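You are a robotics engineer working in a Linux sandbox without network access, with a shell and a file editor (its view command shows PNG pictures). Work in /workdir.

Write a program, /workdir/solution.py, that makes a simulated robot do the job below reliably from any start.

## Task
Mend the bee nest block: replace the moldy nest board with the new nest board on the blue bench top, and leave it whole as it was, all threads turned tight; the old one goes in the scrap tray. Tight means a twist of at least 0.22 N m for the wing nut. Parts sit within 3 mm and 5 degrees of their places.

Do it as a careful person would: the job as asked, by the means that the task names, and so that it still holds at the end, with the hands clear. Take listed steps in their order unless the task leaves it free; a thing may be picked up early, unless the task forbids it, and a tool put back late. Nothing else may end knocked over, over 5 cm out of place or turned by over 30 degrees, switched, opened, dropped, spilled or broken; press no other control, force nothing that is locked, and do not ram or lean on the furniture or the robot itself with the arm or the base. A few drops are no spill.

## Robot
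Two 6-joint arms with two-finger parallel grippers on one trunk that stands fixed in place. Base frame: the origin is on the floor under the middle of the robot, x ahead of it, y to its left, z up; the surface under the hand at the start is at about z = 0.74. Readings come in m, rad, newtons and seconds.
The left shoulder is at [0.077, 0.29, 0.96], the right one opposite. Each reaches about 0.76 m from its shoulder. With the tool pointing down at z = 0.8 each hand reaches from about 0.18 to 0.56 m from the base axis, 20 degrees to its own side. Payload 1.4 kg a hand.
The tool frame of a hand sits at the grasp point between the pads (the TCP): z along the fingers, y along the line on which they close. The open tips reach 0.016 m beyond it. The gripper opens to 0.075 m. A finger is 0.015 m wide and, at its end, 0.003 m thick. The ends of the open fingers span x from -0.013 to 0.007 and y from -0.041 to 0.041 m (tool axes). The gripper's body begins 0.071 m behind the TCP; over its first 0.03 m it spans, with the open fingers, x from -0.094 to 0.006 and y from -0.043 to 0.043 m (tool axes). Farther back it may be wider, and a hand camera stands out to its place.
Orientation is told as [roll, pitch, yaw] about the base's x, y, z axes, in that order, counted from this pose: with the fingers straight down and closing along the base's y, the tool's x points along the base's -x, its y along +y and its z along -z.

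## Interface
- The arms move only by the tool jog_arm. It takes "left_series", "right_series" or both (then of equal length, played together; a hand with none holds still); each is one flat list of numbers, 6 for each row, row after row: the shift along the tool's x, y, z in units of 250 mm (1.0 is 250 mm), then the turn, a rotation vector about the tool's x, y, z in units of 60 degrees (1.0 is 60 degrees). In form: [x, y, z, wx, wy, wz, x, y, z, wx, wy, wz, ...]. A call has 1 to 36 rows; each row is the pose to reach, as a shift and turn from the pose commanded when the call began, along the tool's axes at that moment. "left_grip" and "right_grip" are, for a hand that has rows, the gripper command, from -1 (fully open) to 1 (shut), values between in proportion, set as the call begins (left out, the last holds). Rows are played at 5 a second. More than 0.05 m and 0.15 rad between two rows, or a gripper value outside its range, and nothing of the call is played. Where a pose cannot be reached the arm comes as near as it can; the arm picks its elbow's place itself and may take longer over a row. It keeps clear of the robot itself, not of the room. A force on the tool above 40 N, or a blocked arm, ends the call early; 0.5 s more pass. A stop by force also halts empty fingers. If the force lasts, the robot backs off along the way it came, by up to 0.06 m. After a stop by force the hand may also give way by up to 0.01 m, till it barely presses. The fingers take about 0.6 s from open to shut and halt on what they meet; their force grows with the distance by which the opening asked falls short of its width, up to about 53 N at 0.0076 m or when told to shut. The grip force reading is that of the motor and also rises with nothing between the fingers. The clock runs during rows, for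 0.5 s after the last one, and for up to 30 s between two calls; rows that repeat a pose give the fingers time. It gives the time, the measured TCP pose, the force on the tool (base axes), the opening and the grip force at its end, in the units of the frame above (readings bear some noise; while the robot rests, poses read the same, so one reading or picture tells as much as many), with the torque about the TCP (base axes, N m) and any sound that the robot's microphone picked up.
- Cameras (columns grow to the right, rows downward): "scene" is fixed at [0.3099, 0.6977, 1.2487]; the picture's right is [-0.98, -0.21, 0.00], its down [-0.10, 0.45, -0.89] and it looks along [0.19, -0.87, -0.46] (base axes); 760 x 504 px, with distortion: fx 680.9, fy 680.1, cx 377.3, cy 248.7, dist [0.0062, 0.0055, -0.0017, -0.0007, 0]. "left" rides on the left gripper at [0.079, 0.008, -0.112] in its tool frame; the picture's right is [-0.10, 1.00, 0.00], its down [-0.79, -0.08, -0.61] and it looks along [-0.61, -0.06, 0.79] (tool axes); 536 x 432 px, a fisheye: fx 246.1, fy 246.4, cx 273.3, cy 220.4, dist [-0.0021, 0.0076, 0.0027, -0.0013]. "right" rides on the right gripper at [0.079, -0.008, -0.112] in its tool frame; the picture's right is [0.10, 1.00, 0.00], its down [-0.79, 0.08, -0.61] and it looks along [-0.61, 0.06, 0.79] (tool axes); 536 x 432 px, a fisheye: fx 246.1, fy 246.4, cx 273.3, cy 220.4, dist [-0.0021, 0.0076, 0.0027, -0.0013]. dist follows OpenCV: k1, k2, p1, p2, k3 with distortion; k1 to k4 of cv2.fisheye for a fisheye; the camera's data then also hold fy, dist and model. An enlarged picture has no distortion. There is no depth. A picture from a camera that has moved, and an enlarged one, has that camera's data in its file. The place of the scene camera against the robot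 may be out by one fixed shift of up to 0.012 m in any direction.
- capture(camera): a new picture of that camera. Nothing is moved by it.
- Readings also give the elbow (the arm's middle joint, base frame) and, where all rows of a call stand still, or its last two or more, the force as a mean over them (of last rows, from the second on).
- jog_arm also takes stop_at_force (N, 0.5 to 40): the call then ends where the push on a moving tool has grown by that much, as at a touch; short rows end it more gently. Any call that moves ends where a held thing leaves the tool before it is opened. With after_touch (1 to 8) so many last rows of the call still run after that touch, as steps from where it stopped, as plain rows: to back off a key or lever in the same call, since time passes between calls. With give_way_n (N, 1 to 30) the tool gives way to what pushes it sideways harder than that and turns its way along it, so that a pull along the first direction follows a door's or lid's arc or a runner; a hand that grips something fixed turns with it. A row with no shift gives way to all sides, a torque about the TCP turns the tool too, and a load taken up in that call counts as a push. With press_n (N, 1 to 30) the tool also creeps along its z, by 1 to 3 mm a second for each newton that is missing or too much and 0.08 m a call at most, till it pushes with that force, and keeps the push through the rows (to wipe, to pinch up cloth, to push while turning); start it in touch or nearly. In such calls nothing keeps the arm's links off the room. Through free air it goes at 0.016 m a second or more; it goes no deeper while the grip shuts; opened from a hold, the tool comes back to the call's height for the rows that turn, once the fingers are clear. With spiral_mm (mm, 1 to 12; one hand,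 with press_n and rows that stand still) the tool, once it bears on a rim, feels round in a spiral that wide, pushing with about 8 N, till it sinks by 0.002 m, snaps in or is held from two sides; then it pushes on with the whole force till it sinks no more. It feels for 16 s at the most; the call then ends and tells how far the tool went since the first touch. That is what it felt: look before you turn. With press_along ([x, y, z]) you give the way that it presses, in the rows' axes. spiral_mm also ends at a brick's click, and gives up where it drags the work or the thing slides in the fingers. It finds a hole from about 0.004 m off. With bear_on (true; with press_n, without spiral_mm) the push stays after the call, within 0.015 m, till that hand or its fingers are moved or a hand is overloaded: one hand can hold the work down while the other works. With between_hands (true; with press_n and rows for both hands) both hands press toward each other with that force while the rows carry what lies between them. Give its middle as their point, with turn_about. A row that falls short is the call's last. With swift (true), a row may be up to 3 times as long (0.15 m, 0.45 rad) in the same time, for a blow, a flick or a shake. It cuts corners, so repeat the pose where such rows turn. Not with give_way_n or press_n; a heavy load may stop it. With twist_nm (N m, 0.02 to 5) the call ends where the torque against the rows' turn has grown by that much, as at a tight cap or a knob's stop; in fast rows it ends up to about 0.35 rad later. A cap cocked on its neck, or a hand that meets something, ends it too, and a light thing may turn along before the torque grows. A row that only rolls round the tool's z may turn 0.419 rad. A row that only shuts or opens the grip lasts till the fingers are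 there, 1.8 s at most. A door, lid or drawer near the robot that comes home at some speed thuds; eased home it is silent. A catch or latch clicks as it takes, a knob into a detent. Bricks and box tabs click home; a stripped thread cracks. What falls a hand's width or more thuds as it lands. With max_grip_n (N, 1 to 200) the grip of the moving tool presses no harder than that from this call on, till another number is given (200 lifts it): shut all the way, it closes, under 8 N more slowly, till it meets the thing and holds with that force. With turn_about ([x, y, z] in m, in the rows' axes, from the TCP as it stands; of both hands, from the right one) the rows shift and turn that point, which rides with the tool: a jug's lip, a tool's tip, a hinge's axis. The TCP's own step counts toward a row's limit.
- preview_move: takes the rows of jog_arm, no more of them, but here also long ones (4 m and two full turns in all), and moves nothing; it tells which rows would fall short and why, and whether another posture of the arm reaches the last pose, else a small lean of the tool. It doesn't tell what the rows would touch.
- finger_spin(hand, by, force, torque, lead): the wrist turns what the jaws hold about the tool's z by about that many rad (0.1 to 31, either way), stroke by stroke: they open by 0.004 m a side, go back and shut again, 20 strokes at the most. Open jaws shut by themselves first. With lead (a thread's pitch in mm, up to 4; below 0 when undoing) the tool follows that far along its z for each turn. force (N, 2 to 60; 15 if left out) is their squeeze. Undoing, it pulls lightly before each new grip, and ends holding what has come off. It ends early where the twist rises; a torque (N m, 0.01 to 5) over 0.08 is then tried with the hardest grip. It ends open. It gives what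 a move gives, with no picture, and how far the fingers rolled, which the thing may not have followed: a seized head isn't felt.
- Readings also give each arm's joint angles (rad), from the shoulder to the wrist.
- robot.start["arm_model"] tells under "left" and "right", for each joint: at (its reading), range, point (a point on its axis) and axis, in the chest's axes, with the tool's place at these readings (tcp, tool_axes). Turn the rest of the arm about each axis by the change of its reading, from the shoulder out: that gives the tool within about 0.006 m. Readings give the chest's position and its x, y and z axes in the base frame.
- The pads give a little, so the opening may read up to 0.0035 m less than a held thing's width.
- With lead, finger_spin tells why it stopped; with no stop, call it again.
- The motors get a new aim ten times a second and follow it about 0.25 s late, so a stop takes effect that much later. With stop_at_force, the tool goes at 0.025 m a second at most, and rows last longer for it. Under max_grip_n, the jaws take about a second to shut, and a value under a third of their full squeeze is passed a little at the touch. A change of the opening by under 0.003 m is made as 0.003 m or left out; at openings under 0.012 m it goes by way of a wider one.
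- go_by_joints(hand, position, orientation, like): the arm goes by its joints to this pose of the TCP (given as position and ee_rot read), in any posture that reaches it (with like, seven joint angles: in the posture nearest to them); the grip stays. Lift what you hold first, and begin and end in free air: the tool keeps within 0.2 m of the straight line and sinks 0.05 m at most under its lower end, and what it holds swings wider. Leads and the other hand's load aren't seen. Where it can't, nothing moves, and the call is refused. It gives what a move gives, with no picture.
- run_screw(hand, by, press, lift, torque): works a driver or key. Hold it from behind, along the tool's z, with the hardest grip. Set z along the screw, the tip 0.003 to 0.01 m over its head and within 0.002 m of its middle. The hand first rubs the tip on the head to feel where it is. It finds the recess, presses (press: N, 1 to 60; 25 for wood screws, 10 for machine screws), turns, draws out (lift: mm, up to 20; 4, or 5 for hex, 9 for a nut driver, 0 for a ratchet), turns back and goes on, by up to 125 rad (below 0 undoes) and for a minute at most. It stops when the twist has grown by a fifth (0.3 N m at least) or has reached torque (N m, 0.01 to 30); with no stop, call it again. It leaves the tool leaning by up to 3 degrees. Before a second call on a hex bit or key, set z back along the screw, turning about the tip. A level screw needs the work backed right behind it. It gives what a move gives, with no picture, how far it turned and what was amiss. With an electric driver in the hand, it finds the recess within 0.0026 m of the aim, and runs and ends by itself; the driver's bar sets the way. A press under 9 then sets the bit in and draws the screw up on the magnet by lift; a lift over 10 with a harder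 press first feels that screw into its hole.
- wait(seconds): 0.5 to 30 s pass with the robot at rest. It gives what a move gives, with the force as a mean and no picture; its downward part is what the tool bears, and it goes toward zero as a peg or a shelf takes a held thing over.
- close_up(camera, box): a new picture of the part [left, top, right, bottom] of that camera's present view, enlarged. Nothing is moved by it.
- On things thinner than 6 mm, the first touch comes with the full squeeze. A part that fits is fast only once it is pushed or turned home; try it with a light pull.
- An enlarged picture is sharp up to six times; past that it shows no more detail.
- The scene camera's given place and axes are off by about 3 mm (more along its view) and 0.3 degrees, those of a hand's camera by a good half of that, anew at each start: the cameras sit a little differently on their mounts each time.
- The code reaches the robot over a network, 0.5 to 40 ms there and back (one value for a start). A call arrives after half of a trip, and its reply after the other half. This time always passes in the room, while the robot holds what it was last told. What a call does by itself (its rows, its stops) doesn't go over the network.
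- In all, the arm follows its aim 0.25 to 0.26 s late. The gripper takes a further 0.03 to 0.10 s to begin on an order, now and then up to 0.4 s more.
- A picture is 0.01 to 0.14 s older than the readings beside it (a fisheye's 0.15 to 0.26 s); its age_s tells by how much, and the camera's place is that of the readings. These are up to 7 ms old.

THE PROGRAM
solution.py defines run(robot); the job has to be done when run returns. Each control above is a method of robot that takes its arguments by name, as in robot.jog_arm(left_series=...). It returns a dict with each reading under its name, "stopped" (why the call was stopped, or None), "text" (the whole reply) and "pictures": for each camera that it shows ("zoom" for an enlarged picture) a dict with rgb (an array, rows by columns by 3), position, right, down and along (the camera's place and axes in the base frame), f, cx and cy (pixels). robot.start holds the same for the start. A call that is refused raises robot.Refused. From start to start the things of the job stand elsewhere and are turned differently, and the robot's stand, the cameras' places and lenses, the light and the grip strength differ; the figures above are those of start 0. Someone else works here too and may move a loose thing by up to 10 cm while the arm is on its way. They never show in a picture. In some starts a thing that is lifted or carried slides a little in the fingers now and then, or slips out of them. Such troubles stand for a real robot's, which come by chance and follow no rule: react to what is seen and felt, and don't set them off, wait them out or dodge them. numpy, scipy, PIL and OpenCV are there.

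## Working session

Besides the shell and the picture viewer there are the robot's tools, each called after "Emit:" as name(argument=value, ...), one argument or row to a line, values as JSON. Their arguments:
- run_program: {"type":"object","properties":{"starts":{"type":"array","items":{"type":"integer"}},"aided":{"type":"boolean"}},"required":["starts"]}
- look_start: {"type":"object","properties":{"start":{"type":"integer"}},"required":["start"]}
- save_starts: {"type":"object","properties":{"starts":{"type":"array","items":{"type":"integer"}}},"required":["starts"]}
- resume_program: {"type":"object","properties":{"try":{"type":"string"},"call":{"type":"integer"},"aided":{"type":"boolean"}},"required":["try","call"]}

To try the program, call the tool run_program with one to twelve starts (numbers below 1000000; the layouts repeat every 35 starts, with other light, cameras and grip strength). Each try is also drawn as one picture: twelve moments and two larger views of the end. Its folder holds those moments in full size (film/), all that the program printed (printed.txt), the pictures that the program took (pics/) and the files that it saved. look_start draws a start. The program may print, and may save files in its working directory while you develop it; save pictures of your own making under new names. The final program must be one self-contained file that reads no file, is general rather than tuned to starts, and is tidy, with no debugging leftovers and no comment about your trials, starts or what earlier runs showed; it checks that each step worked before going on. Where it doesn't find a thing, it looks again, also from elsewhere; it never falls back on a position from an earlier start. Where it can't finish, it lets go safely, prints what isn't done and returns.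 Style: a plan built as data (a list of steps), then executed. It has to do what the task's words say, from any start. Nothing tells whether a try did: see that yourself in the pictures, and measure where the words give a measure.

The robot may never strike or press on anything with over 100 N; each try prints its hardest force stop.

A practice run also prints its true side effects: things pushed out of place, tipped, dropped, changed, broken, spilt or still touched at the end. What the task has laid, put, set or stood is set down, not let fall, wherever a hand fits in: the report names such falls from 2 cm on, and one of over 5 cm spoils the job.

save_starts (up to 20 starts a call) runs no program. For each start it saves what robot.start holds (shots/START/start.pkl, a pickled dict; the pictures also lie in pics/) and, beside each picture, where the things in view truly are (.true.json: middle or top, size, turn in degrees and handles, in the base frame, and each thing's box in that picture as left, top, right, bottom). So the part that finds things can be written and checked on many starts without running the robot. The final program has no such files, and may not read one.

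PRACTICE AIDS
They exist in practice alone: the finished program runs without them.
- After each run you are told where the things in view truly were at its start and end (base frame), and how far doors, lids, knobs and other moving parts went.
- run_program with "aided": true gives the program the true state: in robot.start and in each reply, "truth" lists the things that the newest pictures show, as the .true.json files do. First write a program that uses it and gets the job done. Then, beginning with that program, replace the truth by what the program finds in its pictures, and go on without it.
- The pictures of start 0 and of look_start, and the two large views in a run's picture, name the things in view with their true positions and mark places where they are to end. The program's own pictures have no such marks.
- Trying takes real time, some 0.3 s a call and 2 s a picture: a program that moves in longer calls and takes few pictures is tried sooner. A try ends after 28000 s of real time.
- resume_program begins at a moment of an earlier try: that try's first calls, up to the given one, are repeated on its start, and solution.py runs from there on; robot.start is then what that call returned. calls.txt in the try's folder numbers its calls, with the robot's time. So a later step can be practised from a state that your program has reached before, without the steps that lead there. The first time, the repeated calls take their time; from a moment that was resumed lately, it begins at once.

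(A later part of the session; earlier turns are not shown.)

View /workdir/runs/025_start123/film.png

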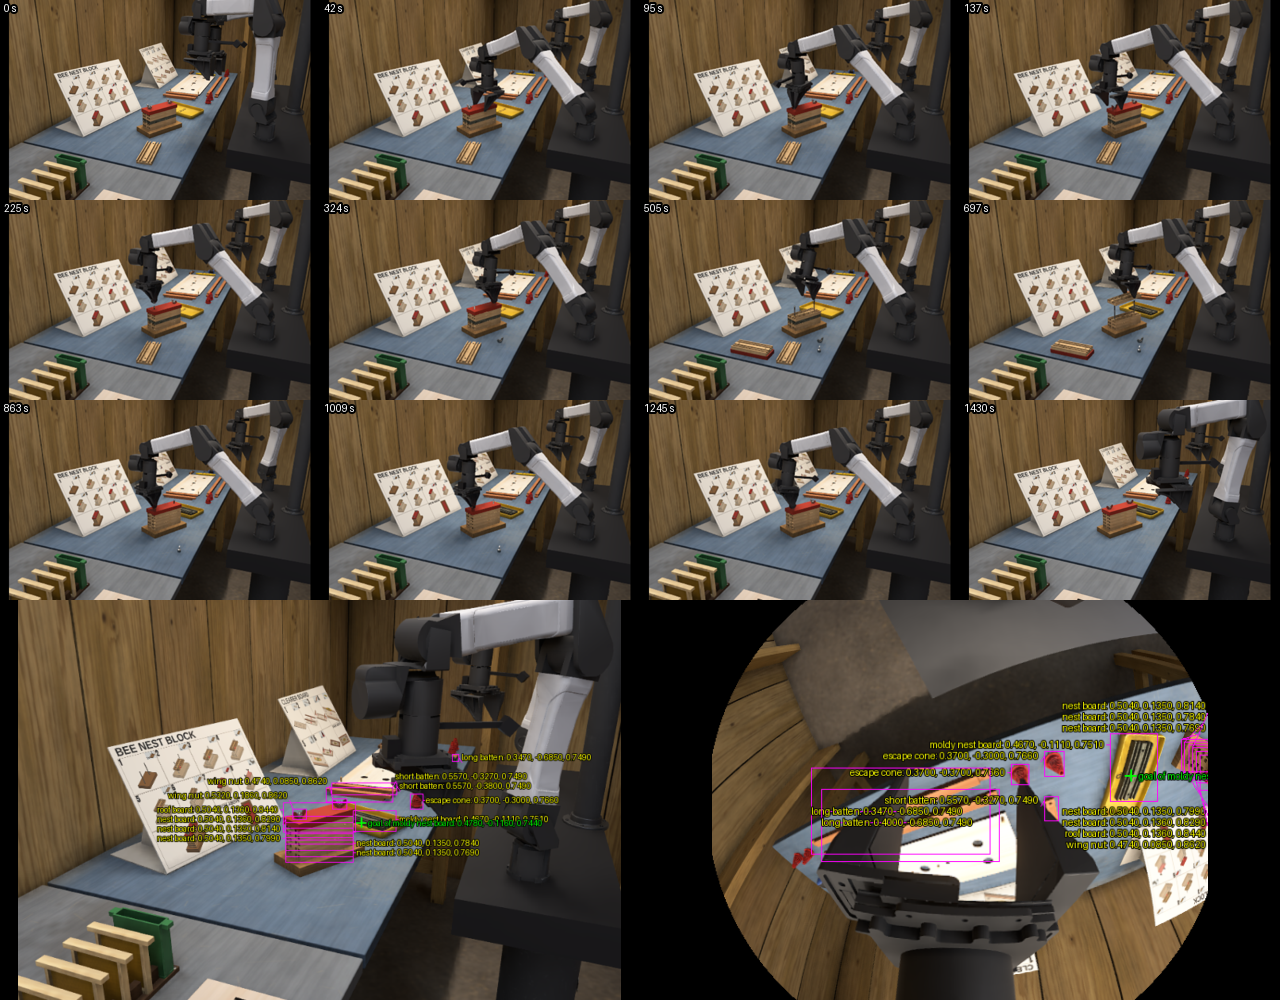

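Emit:
run_program(
  starts=[129,130,131,132,133,134,135,136,137,138,139,140],
  aided=false,
)

```text
start 129: the program ran to its end; ended at 1374 s after 835 calls; force stops 0; side effects: none; picture: runs/026_start129/film.png
truly, at the start (base frame, m): nest board middle [0.405, 0.035, 0.769], turned -30.0 degrees; nest board middle [0.405, 0.035, 0.784], turned -30.0 degrees; nest board middle [0.474, 0.254, 0.747], turned 141.0 degrees; nest board middle [0.405, 0.035, 0.814], turned -30.0 degrees; nest board middle [0.405, 0.035, 0.829], turned -30.0 degrees; roof board middle [0.405, 0.035, 0.845], turned -30.0 degrees; wing nut middle [0.376, -0.015, 0.862], turned -30.0 degrees; wing nut middle [0.434, 0.085, 0.862], turned -30.0 degrees; moldy nest board middle [0.405, 0.035, 0.799], turned -30.0 degrees; scrap tray top [0.421, -0.232, 0.744], turned -75.0 degrees; scrap tray middle [0.421, -0.232, 0.751], turned -75.0 degrees; nest block foot middle [0.405, 0.035, 0.804], turned -30.0 degrees; escape cone middle [0.27, -0.4, 0.766], turned -90.0 degrees; escape cone middle [0.27, -0.47, 0.766], turned -90.0 degrees; short batten middle [0.457, -0.427, 0.749], turned 0.0 degrees; short batten middle [0.457, -0.48, 0.749], turned 0.0 degrees
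truly, at the end (base frame, m): nest board middle [0.407, 0.036, 0.769], turned -30.0 degrees; nest board middle [0.407, 0.036, 0.784], turned -30.0 degrees; nest board middle [0.407, 0.036, 0.799], turned 150.0 degrees; nest board middle [0.407, 0.036, 0.814], turned -30.0 degrees; nest board middle [0.407, 0.036, 0.829], turned -30.0 degrees; roof board middle [0.407, 0.036, 0.844], turned -30.0 degrees; wing nut middle [0.378, -0.014, 0.862], turned 18.0 degrees; wing nut middle [0.436, 0.087, 0.862], turned 40.0 degrees; moldy nest board middle [0.421, -0.232, 0.751], turned -75.0 degrees; scrap tray top [0.421, -0.232, 0.744], turned -75.0 degrees; escape cone middle [0.27, -0.4, 0.766], turned -90.0 degrees; escape cone middle [0.27, -0.47, 0.766], turned -90.0 degrees; short batten middle [0.457, -0.427, 0.749], turned 0.0 degrees; mini hive roof middle [0.32, 0.65, 0.755], turned -90.0 degrees; short batten middle [0.457, -0.48, 0.749], turned 0.0 degrees; frame feeder middle [0.5, 0.532, 0.795], turned -90.0 degrees
done: find the things on the bench
done: tell which board is moldy
done: bring the block within easy reach
done: take off wing nut 1
done: take off wing nut 2
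done: lay the roof aside
done: lay nest board 5 aside
done: lay nest board 4 aside
done: put the moldy board in the scrap tray
done: put the new nest board on the block
done: put nest board 4 on the block
done: put nest board 5 on the block
done: put the roof on the block
done: screw wing nut 1 on
done: screw wing nut 2 on
done: tighten wing nut 1
done: tighten wing nut 2
done: check that wing nut 1 is still tight
done: check that wing nut 2 is still tight
done: put the block back in its place
done: look the block over
done: take the hands away
The nest block is mended.

start 130: the program ran to its end; ended at 1410 s after 834 calls; force stops 0; side effects: none; picture: runs/026_start130/film.png
truly, at the start (base frame, m): nest board middle [0.505, -0.065, 0.769], turned -30.0 degrees; nest board middle [0.505, -0.065, 0.784], turned -30.0 degrees; nest board middle [0.428, 0.141, 0.747], turned -96.0 degrees; nest board middle [0.505, -0.065, 0.814], turned -30.0 degrees; nest board middle [0.505, -0.065, 0.829], turned -30.0 degrees; roof board middle [0.505, -0.065, 0.845], turned -30.0 degrees; wing nut middle [0.476, -0.115, 0.862], turned -30.0 degrees; wing nut middle [0.534, -0.015, 0.862], turned -30.0 degrees; moldy nest board middle [0.505, -0.065, 0.799], turned -30.0 degrees; scrap tray top [0.539, -0.292, 0.744], turned -73.0 degrees; scrap tray middle [0.539, -0.292, 0.751], turned -73.0 degrees; nest block foot middle [0.505, -0.065, 0.804], turned -30.0 degrees; escape cone middle [0.37, -0.5, 0.766], turned -90.0 degrees; escape cone middle [0.37, -0.57, 0.766], turned -90.0 degrees; short batten middle [0.557, -0.527, 0.749], turned 0.0 degrees
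truly, at the end (base frame, m): nest board middle [0.505, -0.066, 0.769], turned -30.0 degrees; nest board middle [0.505, -0.066, 0.784], turned -30.0 degrees; nest board middle [0.506, -0.067, 0.799], turned 150.0 degrees; nest board middle [0.505, -0.067, 0.814], turned -30.0 degrees; nest board middle [0.505, -0.067, 0.829], turned -30.0 degrees; roof board middle [0.505, -0.067, 0.844], turned -30.0 degrees; wing nut middle [0.477, -0.117, 0.862], turned -85.0 degrees; wing nut middle [0.535, -0.016, 0.862], turned 33.0 degrees; moldy nest board middle [0.539, -0.294, 0.751], turned -73.0 degrees; scrap tray top [0.539, -0.292, 0.744], turned -73.0 degrees; escape cone middle [0.37, -0.5, 0.766], turned -90.0 degrees; escape cone middle [0.37, -0.57, 0.766], turned -90.0 degrees; mini hive roof middle [0.42, 0.55, 0.755], turned -90.0 degrees; mini frame middle [0.6, 0.477, 0.795], turned -90.0 degrees; frame feeder middle [0.6, 0.432, 0.795], turned -90.0 degrees; mini frame middle [0.6, 0.522, 0.795], turned -90.0 degrees
done: find the things on the bench
done: tell which board is moldy
done: bring the block within easy reach
done: take off wing nut 1
done: take off wing nut 2
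done: lay the roof aside
done: lay nest board 5 aside
done: lay nest board 4 aside
done: put the moldy board in the scrap tray
done: put the new nest board on the block
done: put nest board 4 on the block
done: put nest board 5 on the block
done: put the roof on the block
done: screw wing nut 1 on
done: screw wing nut 2 on
done: tighten wing nut 1
done: tighten wing nut 2
done: check that wing nut 1 is still tight
done: check that wing nut 2 is still tight
done: put the block back in its place
done: look the block over
done: take the hands away
The nest block is mended.

start 131: the program ran to its end; ended at 1533 s after 952 calls; force stops 0; side effects: none; picture: runs/026_start131/film.png
truly, at the start (base frame, m): nest board middle [0.505, 0.035, 0.769], turned -30.0 degrees; nest board middle [0.505, 0.035, 0.784], turned -30.0 degrees; nest board middle [0.493, 0.258, 0.747], turned 59.0 degrees; nest board middle [0.505, 0.035, 0.814], turned -30.0 degrees; nest board middle [0.505, 0.035, 0.829], turned -30.0 degrees; roof board middle [0.505, 0.035, 0.845], turned -30.0 degrees; wing nut middle [0.476, -0.015, 0.862], turned -30.0 degrees; wing nut middle [0.534, 0.085, 0.862], turned -30.0 degrees; moldy nest board middle [0.505, 0.035, 0.799], turned -30.0 degrees; scrap tray top [0.563, -0.239, 0.744], turned -58.0 degrees; escape cone middle [0.37, -0.4, 0.766], turned -90.0 degrees; nest block foot middle [0.505, 0.035, 0.804], turned -30.0 degrees; scrap tray middle [0.563, -0.239, 0.751], turned -58.0 degrees; escape cone middle [0.37, -0.47, 0.766], turned -90.0 degrees
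truly, at the end (base frame, m): nest board middle [0.503, 0.032, 0.769], turned -30.0 degrees; nest board middle [0.503, 0.032, 0.784], turned -30.0 degrees; nest board middle [0.503, 0.033, 0.799], turned -30.0 degrees; nest board middle [0.503, 0.033, 0.814], turned -30.0 degrees; nest board middle [0.503, 0.033, 0.829], turned -30.0 degrees; roof board middle [0.503, 0.033, 0.844], turned -30.0 degrees; wing nut middle [0.474, -0.018, 0.862], turned -73.0 degrees; wing nut middle [0.532, 0.083, 0.862], turned 49.0 degrees; moldy nest board middle [0.566, -0.238, 0.751], turned -58.0 degrees; scrap tray top [0.563, -0.239, 0.744], turned -58.0 degrees; escape cone middle [0.37, -0.4, 0.766], turned -90.0 degrees; escape cone middle [0.37, -0.47, 0.766], turned -90.0 degrees; mini hive roof middle [0.42, 0.65, 0.755], turned -90.0 degrees; short batten middle [0.557, -0.427, 0.749], turned 0.0 degrees; short batten middle [0.557, -0.48, 0.749], turned 0.0 degrees
done: find the things on the bench
done: tell which board is moldy
done: bring the block within easy reach
done: take off wing nut 1
done: take off wing nut 2
done: lay the roof aside
done: lay nest board 5 aside
done: lay nest board 4 aside
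done: put the moldy board in the scrap tray
done: put the new nest board on the block
done: put nest board 4 on the block
done: put nest board 5 on the block
done: put the roof on the block
done: screw wing nut 1 on
done: screw wing nut 2 on
done: tighten wing nut 1
done: tighten wing nut 2
trying to check that wing nut 1 is still tight: the fingers missed wing nut 1
done: check that wing nut 1 is still tight
done: check that wing nut 2 is still tight
done: put the block back in its place
done: look the block over
done: take the hands away
The nest block is mended.

start 132: the program ran to its end; ended at 1368 s after 855 calls; force stops 0; side effects: none; picture: runs/026_start132/film.png
truly, at the start (base frame, m): nest board middle [0.405, -0.065, 0.769], turned -30.0 degrees; nest board middle [0.405, -0.065, 0.784], turned -30.0 degrees; nest board middle [0.525, 0.129, 0.747], turned 83.0 degrees; nest board middle [0.405, -0.065, 0.814], turned -30.0 degrees; nest board middle [0.405, -0.065, 0.829], turned -30.0 degrees; roof board middle [0.405, -0.065, 0.845], turned -30.0 degrees; wing nut middle [0.376, -0.115, 0.862], turned -30.0 degrees; wing nut middle [0.434, -0.015, 0.862], turned -30.0 degrees; moldy nest board middle [0.405, -0.065, 0.799], turned -30.0 degrees; scrap tray top [0.493, -0.326, 0.744], turned -88.0 degrees; nest block foot middle [0.405, -0.065, 0.804], turned -30.0 degrees; scrap tray middle [0.493, -0.326, 0.751], turned -88.0 degrees; escape cone middle [0.27, -0.5, 0.766], turned -90.0 degrees; escape cone middle [0.27, -0.57, 0.766], turned -90.0 degrees; short batten middle [0.457, -0.527, 0.749], turned 0.0 degrees; short batten middle [0.457, -0.58, 0.749], turned 0.0 degrees
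truly, at the end (base frame, m): nest board middle [0.407, -0.067, 0.769], turned -30.0 degrees; nest board middle [0.407, -0.067, 0.784], turned -30.0 degrees; nest board middle [0.407, -0.066, 0.799], turned -30.0 degrees; nest board middle [0.407, -0.066, 0.814], turned -30.0 degrees; nest board middle [0.407, -0.067, 0.829], turned -30.0 degrees; roof board middle [0.407, -0.067, 0.844], turned -30.0 degrees; wing nut middle [0.378, -0.117, 0.862], turned 92.0 degrees; wing nut middle [0.436, -0.017, 0.862], turned -77.0 degrees; moldy nest board middle [0.491, -0.326, 0.751], turned -88.0 degrees; scrap tray top [0.493, -0.326, 0.744], turned -88.0 degrees; escape cone middle [0.27, -0.5, 0.766], turned -90.0 degrees; escape cone middle [0.27, -0.57, 0.766], turned -90.0 degrees; mini hive roof middle [0.32, 0.55, 0.755], turned -90.0 degrees; mini frame middle [0.5, 0.477, 0.795], turned -90.0 degrees; frame feeder middle [0.5, 0.432, 0.795], turned -90.0 degrees; short batten middle [0.457, -0.527, 0.749], turned 0.0 degrees
done: find the things on the bench
done: tell which board is moldy
done: bring the block within easy reach
done: take off wing nut 1
done: take off wing nut 2
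done: lay the roof aside
done: lay nest board 5 aside
done: lay nest board 4 aside
trying to put the moldy board in the scrap tray: the right arm stopped short: stopped in row 11 (right hand): the held thing left the tool; the commanded pose is now the measured one
trying to put the moldy board in the scrap tray: the moldy board is not where it was
done: put the moldy board in the scrap tray
done: put the new nest board on the block
done: put nest board 4 on the block
done: put nest board 5 on the block
done: put the roof on the block
done: screw wing nut 1 on
done: screw wing nut 2 on
done: tighten wing nut 1
done: tighten wing nut 2
done: check that wing nut 1 is still tight
done: check that wing nut 2 is still tight
done: put the block back in its place
done: look the block over
done: take the hands away
The nest block is mended.

start 133: the program ran to its end; ended at 1440 s after 864 calls; force stops 0; side effects: none; picture: runs/026_start133/film.png
truly, at the start (base frame, m): nest board middle [0.455, 0.035, 0.769], turned -30.0 degrees; nest board middle [0.455, 0.035, 0.784], turned -30.0 degrees; nest board middle [0.544, 0.271, 0.747], turned 87.0 degrees; nest board middle [0.455, 0.035, 0.814], turned -30.0 degrees; nest board middle [0.455, 0.035, 0.829], turned -30.0 degrees; roof board middle [0.455, 0.035, 0.845], turned -30.0 degrees; wing nut middle [0.426, -0.015, 0.862], turned -30.0 degrees; wing nut middle [0.484, 0.085, 0.862], turned -30.0 degrees; moldy nest board middle [0.455, 0.035, 0.799], turned -30.0 degrees; scrap tray top [0.462, -0.227, 0.744], turned -79.0 degrees; nest block foot middle [0.455, 0.035, 0.804], turned -30.0 degrees; scrap tray middle [0.462, -0.227, 0.751], turned -79.0 degrees; escape cone middle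 [0.32, -0.4, 0.766], turned -90.0 degrees; escape cone middle [0.32, -0.47, 0.766], turned -90.0 degrees
truly, at the end (base frame, m): nest board middle [0.455, 0.033, 0.769], turned -30.0 degrees; nest board middle [0.455, 0.033, 0.784], turned -30.0 degrees; nest board middle [0.455, 0.033, 0.799], turned -30.0 degrees; nest board middle [0.455, 0.033, 0.814], turned -30.0 degrees; nest board middle [0.455, 0.033, 0.829], turned -30.0 degrees; roof board middle [0.455, 0.033, 0.844], turned -30.0 degrees; wing nut middle [0.426, -0.017, 0.862], turned 110.0 degrees; wing nut middle [0.485, 0.083, 0.862], turned 42.0 degrees; moldy nest board middle [0.462, -0.227, 0.751], turned -79.0 degrees; scrap tray top [0.462, -0.227, 0.744], turned -79.0 degrees; escape cone middle [0.32, -0.4, 0.766], turned -90.0 degrees; escape cone middle [0.32, -0.47, 0.766], turned -90.0 degrees; short batten middle [0.507, -0.427, 0.749], turned 0.0 degrees; short batten middle [0.507, -0.48, 0.749], turned 0.0 degrees; scrap tray middle [0.462, -0.227, 0.751], turned -79.0 degrees; frame feeder middle [0.55, 0.532, 0.795], turned -90.0 degrees
done: find the things on the bench
done: tell which board is moldy
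done: bring the block within easy reach
done: take off wing nut 1
done: take off wing nut 2
done: lay the roof aside
done: lay nest board 5 aside
done: lay nest board 4 aside
done: put the moldy board in the scrap tray
trying to put the new nest board on the block: the left arm stopped short: stopped in row 11 (left hand): the held thing left the tool; the commanded pose is now the measured one
done: put the new nest board on the block
done: put nest board 4 on the block
done: put nest board 5 on the block
done: put the roof on the block
done: screw wing nut 1 on
done: screw wing nut 2 on
done: tighten wing nut 1
done: tighten wing nut 2
done: check that wing nut 1 is still tight
done: check that wing nut 2 is still tight
done: put the block back in its place
done: look the block over
done: take the hands away
The nest block is mended.

start 134: the program ran to its end; ended at 1505 s after 932 calls; force stops 0; side effects: none; picture: runs/026_start134/film.png
truly, at the start (base frame, m): nest board middle [0.455, 0.035, 0.769], turned -30.0 degrees; nest board middle [0.455, 0.035, 0.784], turned -30.0 degrees; nest board middle [0.506, 0.238, 0.747], turned -162.0 degrees; nest board middle [0.455, 0.035, 0.814], turned -30.0 degrees; nest board middle [0.455, 0.035, 0.829], turned -30.0 degrees; roof board middle [0.455, 0.035, 0.845], turned -30.0 degrees; wing nut middle [0.426, -0.015, 0.862], turned -30.0 degrees; wing nut middle [0.484, 0.085, 0.862], turned -30.0 degrees; moldy nest board middle [0.455, 0.035, 0.799], turned -30.0 degrees; scrap tray top [0.419, -0.233, 0.744], turned -67.0 degrees; nest block foot middle [0.455, 0.035, 0.804], turned -30.0 degrees; scrap tray middle [0.419, -0.233, 0.751], turned -67.0 degrees; escape cone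 middle [0.32, -0.4, 0.766], turned -90.0 degrees
truly, at the end (base frame, m): nest board middle [0.459, 0.033, 0.769], turned -30.0 degrees; nest board middle [0.459, 0.033, 0.784], turned -30.0 degrees; nest board middle [0.459, 0.032, 0.799], turned 150.0 degrees; nest board middle [0.459, 0.032, 0.814], turned -30.0 degrees; nest board middle [0.459, 0.032, 0.829], turned -30.0 degrees; roof board middle [0.459, 0.032, 0.844], turned -30.0 degrees; wing nut middle [0.43, -0.017, 0.862], turned -75.0 degrees; wing nut middle [0.488, 0.083, 0.862], turned 49.0 degrees; moldy nest board middle [0.42, -0.237, 0.751], turned -67.0 degrees; scrap tray top [0.419, -0.233, 0.744], turned -67.0 degrees; escape cone middle [0.32, -0.4, 0.766], turned -90.0 degrees; escape cone middle [0.32, -0.47, 0.766], turned -90.0 degrees; scrap tray middle [0.419, -0.233, 0.751], turned -67.0 degrees; mini hive roof middle [0.37, 0.65, 0.755], turned -90.0 degrees; short batten middle [0.507, -0.427, 0.749], turned 0.0 degrees; short batten middle [0.507, -0.48, 0.749], turned 0.0 degrees
done: find the things on the bench
done: tell which board is moldy
done: bring the block within easy reach
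done: take off wing nut 1
done: take off wing nut 2
done: lay the roof aside
done: lay nest board 5 aside
done: lay nest board 4 aside
done: put the moldy board in the scrap tray
done: put the new nest board on the block
done: put nest board 4 on the block
done: put nest board 5 on the block
done: put the roof on the block
done: screw wing nut 1 on
done: screw wing nut 2 on
done: tighten wing nut 1
done: tighten wing nut 2
done: check that wing nut 1 is still tight
done: check that wing nut 2 is still tight
done: put the block back in its place
done: look the block over
done: take the hands away
The nest block is mended.

start 135: the program ran to its end; ended at 1335 s after 825 calls; force stops 0; side effects: none; picture: runs/026_start135/film.png
truly, at the start (base frame, m): nest board middle [0.405, -0.065, 0.769], turned -30.0 degrees; nest board middle [0.405, -0.065, 0.784], turned -30.0 degrees; nest board middle [0.559, 0.11, 0.747], turned -12.0 degrees; nest board middle [0.405, -0.065, 0.814], turned -30.0 degrees; nest board middle [0.405, -0.065, 0.829], turned -30.0 degrees; roof board middle [0.405, -0.065, 0.845], turned -30.0 degrees; wing nut middle [0.376, -0.115, 0.862], turned -30.0 degrees; wing nut middle [0.434, -0.015, 0.862], turned -30.0 degrees; moldy nest board middle [0.405, -0.065, 0.799], turned -30.0 degrees; scrap tray top [0.434, -0.299, 0.744], turned -58.0 degrees; nest block foot middle [0.405, -0.065, 0.804], turned -30.0 degrees; scrap tray middle [0.434, -0.299, 0.751], turned -58.0 degrees; escape cone middle [0.27, -0.5, 0.766], turned -90.0 degrees
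truly, at the end (base frame, m): nest board middle [0.405, -0.065, 0.769], turned -30.0 degrees; nest board middle [0.405, -0.065, 0.784], turned -30.0 degrees; nest board middle [0.405, -0.066, 0.799], turned -30.0 degrees; nest board middle [0.405, -0.066, 0.814], turned -30.0 degrees; nest board middle [0.405, -0.066, 0.829], turned -30.0 degrees; roof board middle [0.405, -0.066, 0.844], turned -30.0 degrees; wing nut middle [0.376, -0.116, 0.862], turned 104.0 degrees; wing nut middle [0.434, -0.015, 0.862], turned -70.0 degrees; moldy nest board middle [0.432, -0.299, 0.751], turned -58.0 degrees; scrap tray top [0.434, -0.299, 0.744], turned -58.0 degrees; escape cone middle [0.27, -0.5, 0.766], turned -90.0 degrees; escape cone middle [0.27, -0.57, 0.766], turned -90.0 degrees; mini hive roof middle [0.32, 0.55, 0.755], turned -90.0 degrees; mini frame middle [0.5, 0.477, 0.795], turned -90.0 degrees; frame feeder middle [0.5, 0.432, 0.795], turned -90.0 degrees; scrap tray middle [0.434, -0.299, 0.751], turned -58.0 degrees
done: find the things on the bench
done: tell which board is moldy
done: bring the block within easy reach
done: take off wing nut 1
done: take off wing nut 2
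done: lay the roof aside
done: lay nest board 5 aside
done: lay nest board 4 aside
done: put the moldy board in the scrap tray
trying to put the new nest board on the block: the fingers did not get round the new nest board
done: put the new nest board on the block
done: put nest board 4 on the block
done: put nest board 5 on the block
done: put the roof on the block
done: screw wing nut 1 on
done: screw wing nut 2 on
done: tighten wing nut 1
done: tighten wing nut 2
done: check that wing nut 1 is still tight
done: check that wing nut 2 is still tight
done: put the block back in its place
done: look the block over
done: take the hands away
The nest block is mended.

start 136: the program ran to its end; ended at 1426 s after 889 calls; force stops 0; side effects: none; picture: runs/026_start136/film.png
truly, at the start (base frame, m): nest board middle [0.405, -0.065, 0.769], turned -30.0 degrees; nest board middle [0.405, -0.065, 0.784], turned -30.0 degrees; nest board middle [0.446, 0.136, 0.747], turned 102.0 degrees; nest board middle [0.405, -0.065, 0.814], turned -30.0 degrees; nest board middle [0.405, -0.065, 0.829], turned -30.0 degrees; roof board middle [0.405, -0.065, 0.845], turned -30.0 degrees; wing nut middle [0.376, -0.115, 0.862], turned -30.0 degrees; wing nut middle [0.434, -0.015, 0.862], turned -30.0 degrees; moldy nest board middle [0.405, -0.065, 0.799], turned -30.0 degrees; scrap tray top [0.356, -0.339, 0.744], turned -80.0 degrees; scrap tray middle [0.356, -0.339, 0.751], turned -80.0 degrees; nest block foot middle [0.405, -0.065, 0.804], turned -30.0 degrees; escape cone middle [0.27, -0.5, 0.766], turned -90.0 degrees; short batten middle [0.457, -0.527, 0.749], turned 0.0 degrees; escape cone middle [0.27, -0.57, 0.766], turned -90.0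 degrees
truly, at the end (base frame, m): nest board middle [0.405, -0.065, 0.769], turned -30.0 degrees; nest board middle [0.405, -0.065, 0.784], turned -30.0 degrees; nest board middle [0.405, -0.065, 0.799], turned -30.0 degrees; nest board middle [0.405, -0.065, 0.814], turned -30.0 degrees; nest board middle [0.405, -0.065, 0.829], turned -30.0 degrees; roof board middle [0.405, -0.066, 0.844], turned -30.0 degrees; wing nut middle [0.376, -0.116, 0.862], turned 98.0 degrees; wing nut middle [0.435, -0.015, 0.862], turned -76.0 degrees; moldy nest board middle [0.355, -0.34, 0.751], turned -80.0 degrees; scrap tray top [0.356, -0.339, 0.744], turned -80.0 degrees; escape cone middle [0.27, -0.5, 0.766], turned -90.0 degrees; escape cone middle [0.27, -0.57, 0.766], turned -90.0 degrees; scrap tray middle [0.356, -0.339, 0.751], turned -80.0 degrees; mini hive roof middle [0.32, 0.55, 0.755], turned -90.0 degrees; mini frame middle [0.5, 0.477, 0.795], turned -90.0 degrees; frame feeder middle [0.5, 0.432, 0.795], turned -90.0 degrees
done: find the things on the bench
done: tell which board is moldy
done: bring the block within easy reach
done: take off wing nut 1
done: take off wing nut 2
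done: lay the roof aside
done: lay nest board 5 aside
done: lay nest board 4 aside
done: put the moldy board in the scrap tray
done: put the new nest board on the block
done: put nest board 4 on the block
done: put nest board 5 on the block
done: put the roof on the block
done: screw wing nut 1 on
done: screw wing nut 2 on
done: tighten wing nut 1
done: tighten wing nut 2
done: check that wing nut 1 is still tight
done: check that wing nut 2 is still tight
done: put the block back in its place
done: look the block over
done: take the hands away
The nest block is mended.

start 137: the program ran to its end; ended at 1408 s after 854 calls; force stops 0; side effects: none; picture: runs/026_start137/film.png
truly, at the start (base frame, m): nest board middle [0.405, 0.085, 0.769], turned -30.0 degrees; nest board middle [0.405, 0.085, 0.784], turned -30.0 degrees; nest board middle [0.509, 0.315, 0.747], turned -133.0 degrees; nest board middle [0.405, 0.085, 0.814], turned -30.0 degrees; nest board middle [0.405, 0.085, 0.829], turned -30.0 degrees; roof board middle [0.405, 0.085, 0.845], turned -30.0 degrees; wing nut middle [0.376, 0.035, 0.862], turned -30.0 degrees; wing nut middle [0.434, 0.135, 0.862], turned -30.0 degrees; moldy nest board middle [0.405, 0.085, 0.799], turned -30.0 degrees; scrap tray top [0.462, -0.165, 0.744], turned -92.0 degrees; nest block foot middle [0.405, 0.085, 0.804], turned -30.0 degrees; scrap tray middle [0.462, -0.165, 0.751], turned -92.0 degrees; escape cone middle [0.27, -0.35, 0.766], turned -90.0 degrees; escape cone middle [0.27, -0.42, 0.766], turned -90.0 degrees; short batten middle [0.457, -0.377, 0.749], turned 0.0 degrees
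truly, at the end (base frame, m): nest board middle [0.405, 0.086, 0.769], turned -30.0 degrees; nest board middle [0.405, 0.086, 0.784], turned -30.0 degrees; nest board middle [0.405, 0.085, 0.799], turned 150.0 degrees; nest board middle [0.406, 0.086, 0.814], turned -30.0 degrees; nest board middle [0.406, 0.086, 0.829], turned -30.0 degrees; roof board middle [0.406, 0.086, 0.844], turned -30.0 degrees; wing nut middle [0.376, 0.036, 0.862], turned 26.0 degrees; wing nut middle [0.434, 0.136, 0.862], turned 49.0 degrees; moldy nest board middle [0.463, -0.167, 0.751], turned -92.0 degrees; scrap tray top [0.462, -0.165, 0.744], turned -92.0 degrees; escape cone middle [0.27, -0.42, 0.766], turned -90.0 degrees; escape cone middle [0.27, -0.35, 0.766], turned -90.0 degrees; short batten middle [0.457, -0.43, 0.749], turned 0.0 degrees; short batten middle [0.457, -0.377, 0.749], turned 0.0 degrees; mini hive roof middle [0.32, 0.7, 0.755], turned -90.0 degrees; frame feeder middle [0.5, 0.583, 0.795], turned -90.0 degrees
done: find the things on the bench
done: tell which board is moldy
done: bring the block within easy reach
done: take off wing nut 1
done: take off wing nut 2
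done: lay the roof aside
done: lay nest board 5 aside
done: lay nest board 4 aside
done: put the moldy board in the scrap tray
done: put the new nest board on the block
done: put nest board 4 on the block
done: put nest board 5 on the block
done: put the roof on the block
done: screw wing nut 1 on
trying to screw wing nut 2 on: wing nut 2 is not where it was
done: screw wing nut 2 on
done: tighten wing nut 1
done: tighten wing nut 2
done: check that wing nut 1 is still tight
done: check that wing nut 2 is still tight
done: put the block back in its place
done: look the block over
done: take the hands away
The nest block is mended.

start 138: the program ran to its end; ended at 950 s after 582 calls; force stops 0; side effects: none; picture: runs/026_start138/film.png
truly, at the start (base frame, m): nest board middle [0.455, 0.085, 0.769], turned -30.0 degrees; nest board middle [0.455, 0.085, 0.784], turned -30.0 degrees; nest board middle [0.518, 0.395, 0.747], turned -173.0 degrees; nest board middle [0.455, 0.085, 0.814], turned -30.0 degrees; nest board middle [0.455, 0.085, 0.829], turned -30.0 degrees; roof board middle [0.455, 0.085, 0.845], turned -30.0 degrees; wing nut middle [0.426, 0.035, 0.862], turned -30.0 degrees; wing nut middle [0.484, 0.135, 0.862], turned -30.0 degrees; moldy nest board middle [0.455, 0.085, 0.799], turned -30.0 degrees; scrap tray top [0.428, -0.175, 0.744], turned -106.0 degrees; nest block foot middle [0.455, 0.085, 0.804], turned -30.0 degrees; scrap tray middle [0.428, -0.175, 0.751], turned -106.0 degrees; escape cone middle [0.32, -0.35, 0.766], turned -90.0 degrees; escape cone middle [0.32, -0.42, 0.766], turned -90.0 degrees
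truly, at the end (base frame, m): nest board middle [0.455, 0.088, 0.769], turned -32.0 degrees; nest board middle [0.455, 0.088, 0.784], turned -32.0 degrees; nest board middle [0.455, 0.088, 0.799], turned 148.0 degrees; nest board middle [0.455, 0.089, 0.814], turned -32.0 degrees; nest board middle [0.455, 0.089, 0.829], turned -32.0 degrees; roof board middle [0.455, 0.089, 0.845], turned -31.0 degrees; wing nut middle [0.41, 0.149, 0.749], turned -139.0 degrees; wing nut middle [0.485, 0.138, 0.862], turned -151.0 degrees; moldy nest board middle [0.43, -0.177, 0.751], turned -106.0 degrees; scrap tray top [0.428, -0.175, 0.744], turned -106.0 degrees; escape cone middle [0.32, -0.42, 0.766], turned -90.0 degrees; escape cone middle [0.32, -0.35, 0.766], turned -90.0 degrees; short batten middle [0.507, -0.43, 0.749], turned 0.0 degrees; short batten middle [0.507, -0.377, 0.749], turned 0.0 degrees; long batten middle [0.297, -0.735, 0.749], turned -90.0 degrees; mini hive roof middle [0.37, 0.7, 0.755], turned -90.0 degrees
done: find the things on the bench
done: tell which board is moldy
done: bring the block within easy reach
done: take off wing nut 1
done: take off wing nut 2
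done: lay the roof aside
done: lay nest board 5 aside
done: lay nest board 4 aside
done: put the moldy board in the scrap tray
done: put the new nest board on the block
done: put nest board 4 on the block
done: put nest board 5 on the block
done: put the roof on the block
done: screw wing nut 1 on
trying to screw wing nut 2 on: wing nut 2 is not where it was
trying to screw wing nut 2 on: the fingers did not get round wing nut 2
trying to screw wing nut 2 on: no hand can get at wing nut 2
trying to screw wing nut 2 on: no hand can get at wing nut 2
trying to screw wing nut 2 on: no hand can get at wing nut 2
trying to screw wing nut 2 on: no hand can get at wing nut 2
trying to screw wing nut 2 on: no hand can get at wing nut 2
trying to screw wing nut 2 on: no hand can get at wing nut 2
trying to screw wing nut 2 on: no hand can get at wing nut 2
trying to screw wing nut 2 on: no hand can get at wing nut 2
trying to screw wing nut 2 on: no hand can get at wing nut 2
trying to screw wing nut 2 on: no hand can get at wing nut 2
not done: screw wing nut 2 on; tighten wing nut 1; tighten wing nut 2; check that wing nut 1 is still tight; check that wing nut 2 is still tight; put the block back in its place; look the block over
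done: take the hands away
The nest block is not mended.

start 139: the program ran to its end; ended at 1448 s after 852 calls; force stops 0; side effects: none; picture: runs/026_start139/film.png
truly, at the start (base frame, m): nest board middle [0.405, 0.035, 0.769], turned -30.0 degrees; nest board middle [0.405, 0.035, 0.784], turned -30.0 degrees; nest board middle [0.37, 0.234, 0.747], turned 103.0 degrees; nest board middle [0.405, 0.035, 0.814], turned -30.0 degrees; nest board middle [0.405, 0.035, 0.829], turned -30.0 degrees; roof board middle [0.405, 0.035, 0.845], turned -30.0 degrees; wing nut middle [0.376, -0.015, 0.862], turned -30.0 degrees; wing nut middle [0.434, 0.085, 0.862], turned -30.0 degrees; moldy nest board middle [0.405, 0.035, 0.799], turned -30.0 degrees; scrap tray top [0.371, -0.246, 0.744], turned -66.0 degrees; nest block foot middle [0.405, 0.035, 0.804], turned -30.0 degrees; scrap tray middle [0.371, -0.246, 0.751], turned -66.0 degrees; escape cone middle [0.27, -0.4, 0.766], turned -90.0 degrees; leaflet middle [0.689, 0.011, 0.873], turned -91.0 degrees; escape cone middle [0.27, -0.47, 0.766], turned -90.0 degrees
truly, at the end (base frame, m): nest board middle [0.407, 0.036, 0.769], turned -30.0 degrees; nest board middle [0.407, 0.036, 0.784], turned -30.0 degrees; nest board middle [0.407, 0.036, 0.799], turned 150.0 degrees; nest board middle [0.407, 0.036, 0.814], turned -30.0 degrees; nest board middle [0.407, 0.037, 0.829], turned -30.0 degrees; roof board middle [0.407, 0.037, 0.844], turned -30.0 degrees; wing nut middle [0.378, -0.014, 0.862], turned 109.0 degrees; wing nut middle [0.436, 0.086, 0.862], turned 38.0 degrees; moldy nest board middle [0.371, -0.248, 0.751], turned -66.0 degrees; scrap tray top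 [0.371, -0.246, 0.744], turned -66.0 degrees; escape cone middle [0.27, -0.4, 0.766], turned -90.0 degrees; escape cone middle [0.27, -0.47, 0.766], turned -90.0 degrees; scrap tray middle [0.371, -0.246, 0.751], turned -66.0 degrees; short batten middle [0.457, -0.427, 0.749], turned 0.0 degrees; short batten middle [0.457, -0.48, 0.749], turned 0.0 degrees; mini hive roof middle [0.32, 0.65, 0.755], turned -90.0 degrees
done: find the things on the bench
done: tell which board is moldy
done: bring the block within easy reach
done: take off wing nut 1
done: take off wing nut 2
done: lay the roof aside
done: lay nest board 5 aside
done: lay nest board 4 aside
done: put the moldy board in the scrap tray
done: put the new nest board on the block
done: put nest board 4 on the block
done: put nest board 5 on the block
done: put the roof on the block
done: screw wing nut 1 on
done: screw wing nut 2 on
done: tighten wing nut 1
done: tighten wing nut 2
done: check that wing nut 1 is still tight
done: check that wing nut 2 is still tight
done: put the block back in its place
done: look the block over
done: take the hands away
The nest block is mended.

start 140: the program ran to its end; ended at 1423 s after 841 calls; force stops 0; side effects: none; picture: runs/026_start140/film.png
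truly, at the start (base frame, m): nest board middle [0.455, 0.035, 0.769], turned -30.0 degrees; nest board middle [0.455, 0.035, 0.784], turned -30.0 degrees; nest board middle [0.565, 0.192, 0.747], turned -88.0 degrees; nest board middle [0.455, 0.035, 0.814], turned -30.0 degrees; nest board middle [0.455, 0.035, 0.829], turned -30.0 degrees; roof board middle [0.455, 0.035, 0.845], turned -30.0 degrees; wing nut middle [0.426, -0.015, 0.862], turned -30.0 degrees; wing nut middle [0.484, 0.085, 0.862], turned -30.0 degrees; moldy nest board middle [0.455, 0.035, 0.799], turned -30.0 degrees; scrap tray top [0.561, -0.199, 0.744], turned -118.0 degrees; nest block foot middle [0.455, 0.035, 0.804], turned -30.0 degrees; escape cone middle [0.32, -0.4, 0.766], turned -90.0 degrees; scrap tray middle [0.561, -0.199, 0.751], turned -118.0 degrees
truly, at the end (base frame, m): nest board middle [0.456, 0.035, 0.769], turned -30.0 degrees; nest board middle [0.456, 0.035, 0.784], turned -30.0 degrees; nest board middle [0.456, 0.035, 0.799], turned 150.0 degrees; nest board middle [0.456, 0.035, 0.814], turned -30.0 degrees; nest board middle [0.456, 0.035, 0.829], turned -30.0 degrees; roof board middle [0.456, 0.035, 0.844], turned -30.0 degrees; wing nut middle [0.427, -0.015, 0.862], turned -84.0 degrees; wing nut middle [0.486, 0.085, 0.862], turned 42.0 degrees; moldy nest board middle [0.564, -0.201, 0.751], turned -118.0 degrees; scrap tray top [0.561, -0.199, 0.744], turned -118.0 degrees; escape cone middle [0.32, -0.4, 0.766], turned -90.0 degrees; escape cone middle [0.32, -0.47, 0.766], turned -90.0 degrees; mini hive roof middle [0.37, 0.65, 0.755], turned -90.0 degrees; short batten middle [0.507, -0.427, 0.749], turned 0.0 degrees; short batten middle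 [0.507, -0.48, 0.749], turned 0.0 degrees; frame feeder middle [0.55, 0.533, 0.795], turned -90.0 degrees
done: find the things on the bench
done: tell which board is moldy
done: bring the block within easy reach
done: take off wing nut 1
done: take off wing nut 2
done: lay the roof aside
done: lay nest board 5 aside
done: lay nest board 4 aside
done: put the moldy board in the scrap tray
done: put the new nest board on the block
done: put nest board 4 on the block
done: put nest board 5 on the block
done: put the roof on the block
done: screw wing nut 1 on
done: screw wing nut 2 on
done: tighten wing nut 1
done: tighten wing nut 2
done: check that wing nut 1 is still tight
done: check that wing nut 2 is still tight
done: put the block back in its place
done: look the block over
done: take the hands away
The nest block is mended.
```

```bash
cd /workdir/runs/026_start138; tail -42 calls.txt | tr '\n' ';'; echo; ls pics/*.png | tail -24 | tr '\n' ' '; cat /workdir/dev/x5.py; cat /workdir/dev/p1.py; cd /workdir/dev; cat > a.py <<'E'
import cv2,glob,numpy as np,os
F=sorted(glob.glob('/workdir/runs/026_start138/pics/*.png'),key=lambda f:int(os.path.basename(f).split('_')[0]))[-18:]
T=[]
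for f in F:
    im=cv2.resize(cv2.imread(f),(260,260)); cv2.putText(im,os.path.basename(f),(4,16),0,0.5,(0,255,255),1); T.append(im)
cv2.imwrite('v.png',np.vstack([np.hstack(T[k:k+6]) for k in (0,6,12)]))
E
python3 a.py
```

```text
541 895.8 s jog_arm;542 899.5 s jog_arm;543 900.4 s jog_arm;544 900.4 s capture;545 901.1 s close_up;546 902.3 s close_up;547 903.0 s close_up;548 904.2 s close_up;549 904.9 s close_up;550 905.6 s close_up;551 906.0 s close_up;552 906.8 s close_up;553 913.8 s jog_arm;554 913.8 s close_up;555 915.6 s jog_arm;556 915.6 s close_up;557 917.6 s jog_arm;558 917.6 s close_up;559 918.7 s jog_arm;560 922.6 s jog_arm;561 923.5 s jog_arm;562 924.9 s jog_arm;563 925.9 s jog_arm;564 927.3 s jog_arm;565 928.2 s jog_arm;566 929.6 s jog_arm;567 930.6 s jog_arm;568 932.0 s jog_arm;569 932.9 s jog_arm;570 934.3 s jog_arm;571 935.2 s jog_arm;572 936.6 s jog_arm;573 937.5 s jog_arm;574 938.9 s jog_arm;575 939.9 s jog_arm;576 941.2 s jog_arm;577 942.2 s jog_arm;578 943.6 s jog_arm;579 944.5 s jog_arm;580 945.9 s jog_arm;581 946.8 s jog_arm;582 950.4 s jog_arm;
pics/534_zoom.png pics/539_zoom.png pics/545_zoom.png pics/550_zoom.png pics/558_zoom.png pics/563_zoom.png pics/570_zoom.png pics/576_zoom.png pics/582_zoom.png pics/589_zoom.png pics/592_zoom.png pics/593_zoom.png pics/597_left.png pics/598_zoom.png pics/599_zoom.png pics/600_zoom.png pics/601_zoom.png pics/602_zoom.png pics/603_zoom.png pics/604_zoom.png pics/605_zoom.png pics/607_zoom.png pics/609_zoom.png pics/611_zoom.png # ---- practice only: let a nut fall and see the program pick it up again
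def _drop(job, part, rng, height, tilt):
    _, arm, grasp, spot = job.best_spot(part)
    job.take(arm, part, grasp)
    T = raised(spot, height) @ pose(turn=tilt) @ inv(part.offset)
    bad = lambda T: arm.slack(T) < 0 or job.clearance(carry(T, hand_points(FULL_OPENING))).min() < .015
    if bad(T): T = raised(spot, height) @ pose(turn=-np.array(tilt)) @ inv(part.offset)
    if bad(T): T = raised(spot, height) @ inv(part.offset)
    job.travel(arm, T); _G['dropped']=1
    arm.grip(FULL_OPENING)
    arm.line(raised(arm.pose(), 30 * MM))
    L('DROPPED', _fmt(part.pose()), [(t['name'], np.round(np.array(t['centre']) * 1e3), t['yaw'], t['tilt']) for t in _G['truth'] if 'wing nut' in t['name'] and 'centre' in t])
def _run(robot):
    job = Job(robot); rng = np.random.default_rng(int(robot.start['left_position'][0] * 1e6))
    if not execute(job, first_steps(job)): return
    nut = job.nuts[0]
    if execute(job, repair_steps(job)[:2]):
        for k in range(4):
            tilt = [(25 * DEG, 0, 0), (-25 * DEG, 0, 0), (0, 25 * DEG, 0), (25 * DEG, 15 * DEG, 0)][k]
            if not execute(job, [('drop', _drop, job, nut, rng, rng.uniform(30, 70) * MM, tilt)]): break
            if not execute(job, [('pick up again', job.take_off_nut, nut)]): break
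            L('RESULT', _fmt(nut.pose()), _true(nut))
    execute(job, last_steps(job))
import sys; sys.path.insert(0,'/workdir/dev'); from lib import *
class Fake: pass
def setup(s):
    r=Fake(); r.start=pickle.load(open(f'/workdir/shots/{s}/start.pkl','rb')); J=Job(r); L=layout(s)
    J.block.move(L['foot']); J.foot.missing=False; J.put(J.new,L['board'],0); J.put(J.tray,L['tray'],0); J.moldy=J.layers[2]; J.new.seat=J.moldy.seat
    M=Map.__new__(Map); bx=L['foot'][0,3]; X,Y=GRID[...,0],GRID[...,1]
    M.bare=(X>bx-.19)&(X<bx+.21)&(Y>-.33)&(Y<.45); M.room=ndimage.distance_transform_edt(M.bare)*CELL; M.gaps=np.full(GRID.shape[:2]+(16,),1.); J.map=M
    return J
def fmt(T): return '(%.0f,%.0f,%.0f)'%(T[0,3]*1e3,T[1,3]*1e3,yaw_of(T)/DEG)
if __name__=='__main__':
  for s in map(int,sys.argv[1:]):
    J=setup(s); t=time.time(); o=f'{s} {fmt(J.block.pose())} wm %.2f'%J.work_merit(J.block.pose())
    W=J.best_work_pose(); o+=' ->%s %.2f'%(((W-J.block.pose())[:2,3]*1e3).round(),J.work_merit(W)); J.block.move(W); o+=' t%.1f'%(time.time()-t)
    try:
      for n in J.nuts:
        w=Wrench(J,n); n.attach(w.arm,inv(w.grasp)); w.arm.motors=w.arm.chain.inverse(w.tool(QUARTER,.03)); m,a,g,T=J.best_spot(n,w.ways_to_hold()); J.put(n,T,0); o+=' | n %s%.2f %s'%(w.arm.side[0],m,fmt(T))
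      o+=' t%.1f'%(time.time()-t)
      top=None
      for l in J.layers[:2:-1]:
        if top is None: m,a,g,T=J.best_spot(l,J.ways_onward(l,(J.block.pose()@l.seat)[None],J.block)); o+=' | pile %s'%fmt(T)
        else: u=raised(top.pose(),top.size[2]); m,a,g,T=J.best_transfer(l,np.array([u,turned(u,np.pi)]),top.base)
        o+=' %s%.2f'%(a.side[0],m); J.put(l,T,0); top=l
      o+=' t%.1f'%(time.time()-t)
      spots=np.array([level(x * MM, 0, TRAY_FLOOR, (yaw + flip) * DEG) for flip in (0, 180) for x, yaw in ((0, 0), (12, 0), (-12, 0), (0, 10), (0, -10), (10, 10), (-10, 10),(10, -10), (-10, -10))])
      def bring(p,ts,pl):
        m,a,g,T=J.best_transfer(p,ts,pl); o='%s%.2f'%(a.side[0] if a else '-',m)
        if m<.25:
            d,a,g,S=J.best_spot(p,J.ways_onward(p,ts,pl)); o+=' via %s%.2f %s'%(a.side[0],d,fmt(S))
            if d>m+.1: J.put(p,S,0); m,a,g,T=J.best_transfer(p,ts,pl); o+=' %s%.2f'%(a.side[0],m)
        return T,o
      T,x=bring(J.moldy,J.tray.pose()@spots,J.tray.base); o+=' | tray '+x; J.put(J.moldy,T,0)
      for l in [J.new]+J.layers[3:]:
        seat=J.block.pose()@l.seat; T,x=bring(l,np.array([seat,turned(seat,np.pi)] if l is J.new else [seat]),J.block); o+=' | '+x; l.attach(J.block,l.seat)
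      for n in J.nuts:
        w=Wrench(J,n); o+=' | fetch %.2f ease %.2f'%(J.merit(n.pose()[None],w.ways_to_hold()[0],n.base)[J.arms.index(w.arm),:,0].max(),J.ease(n,n.pose()[None],n.base)[0]); n.attach(J.block,n.seat)
    except Trouble as e: o+=' !! %s'%e
    print(o,'t%.1f'%(time.time()-t),flush=True)
```

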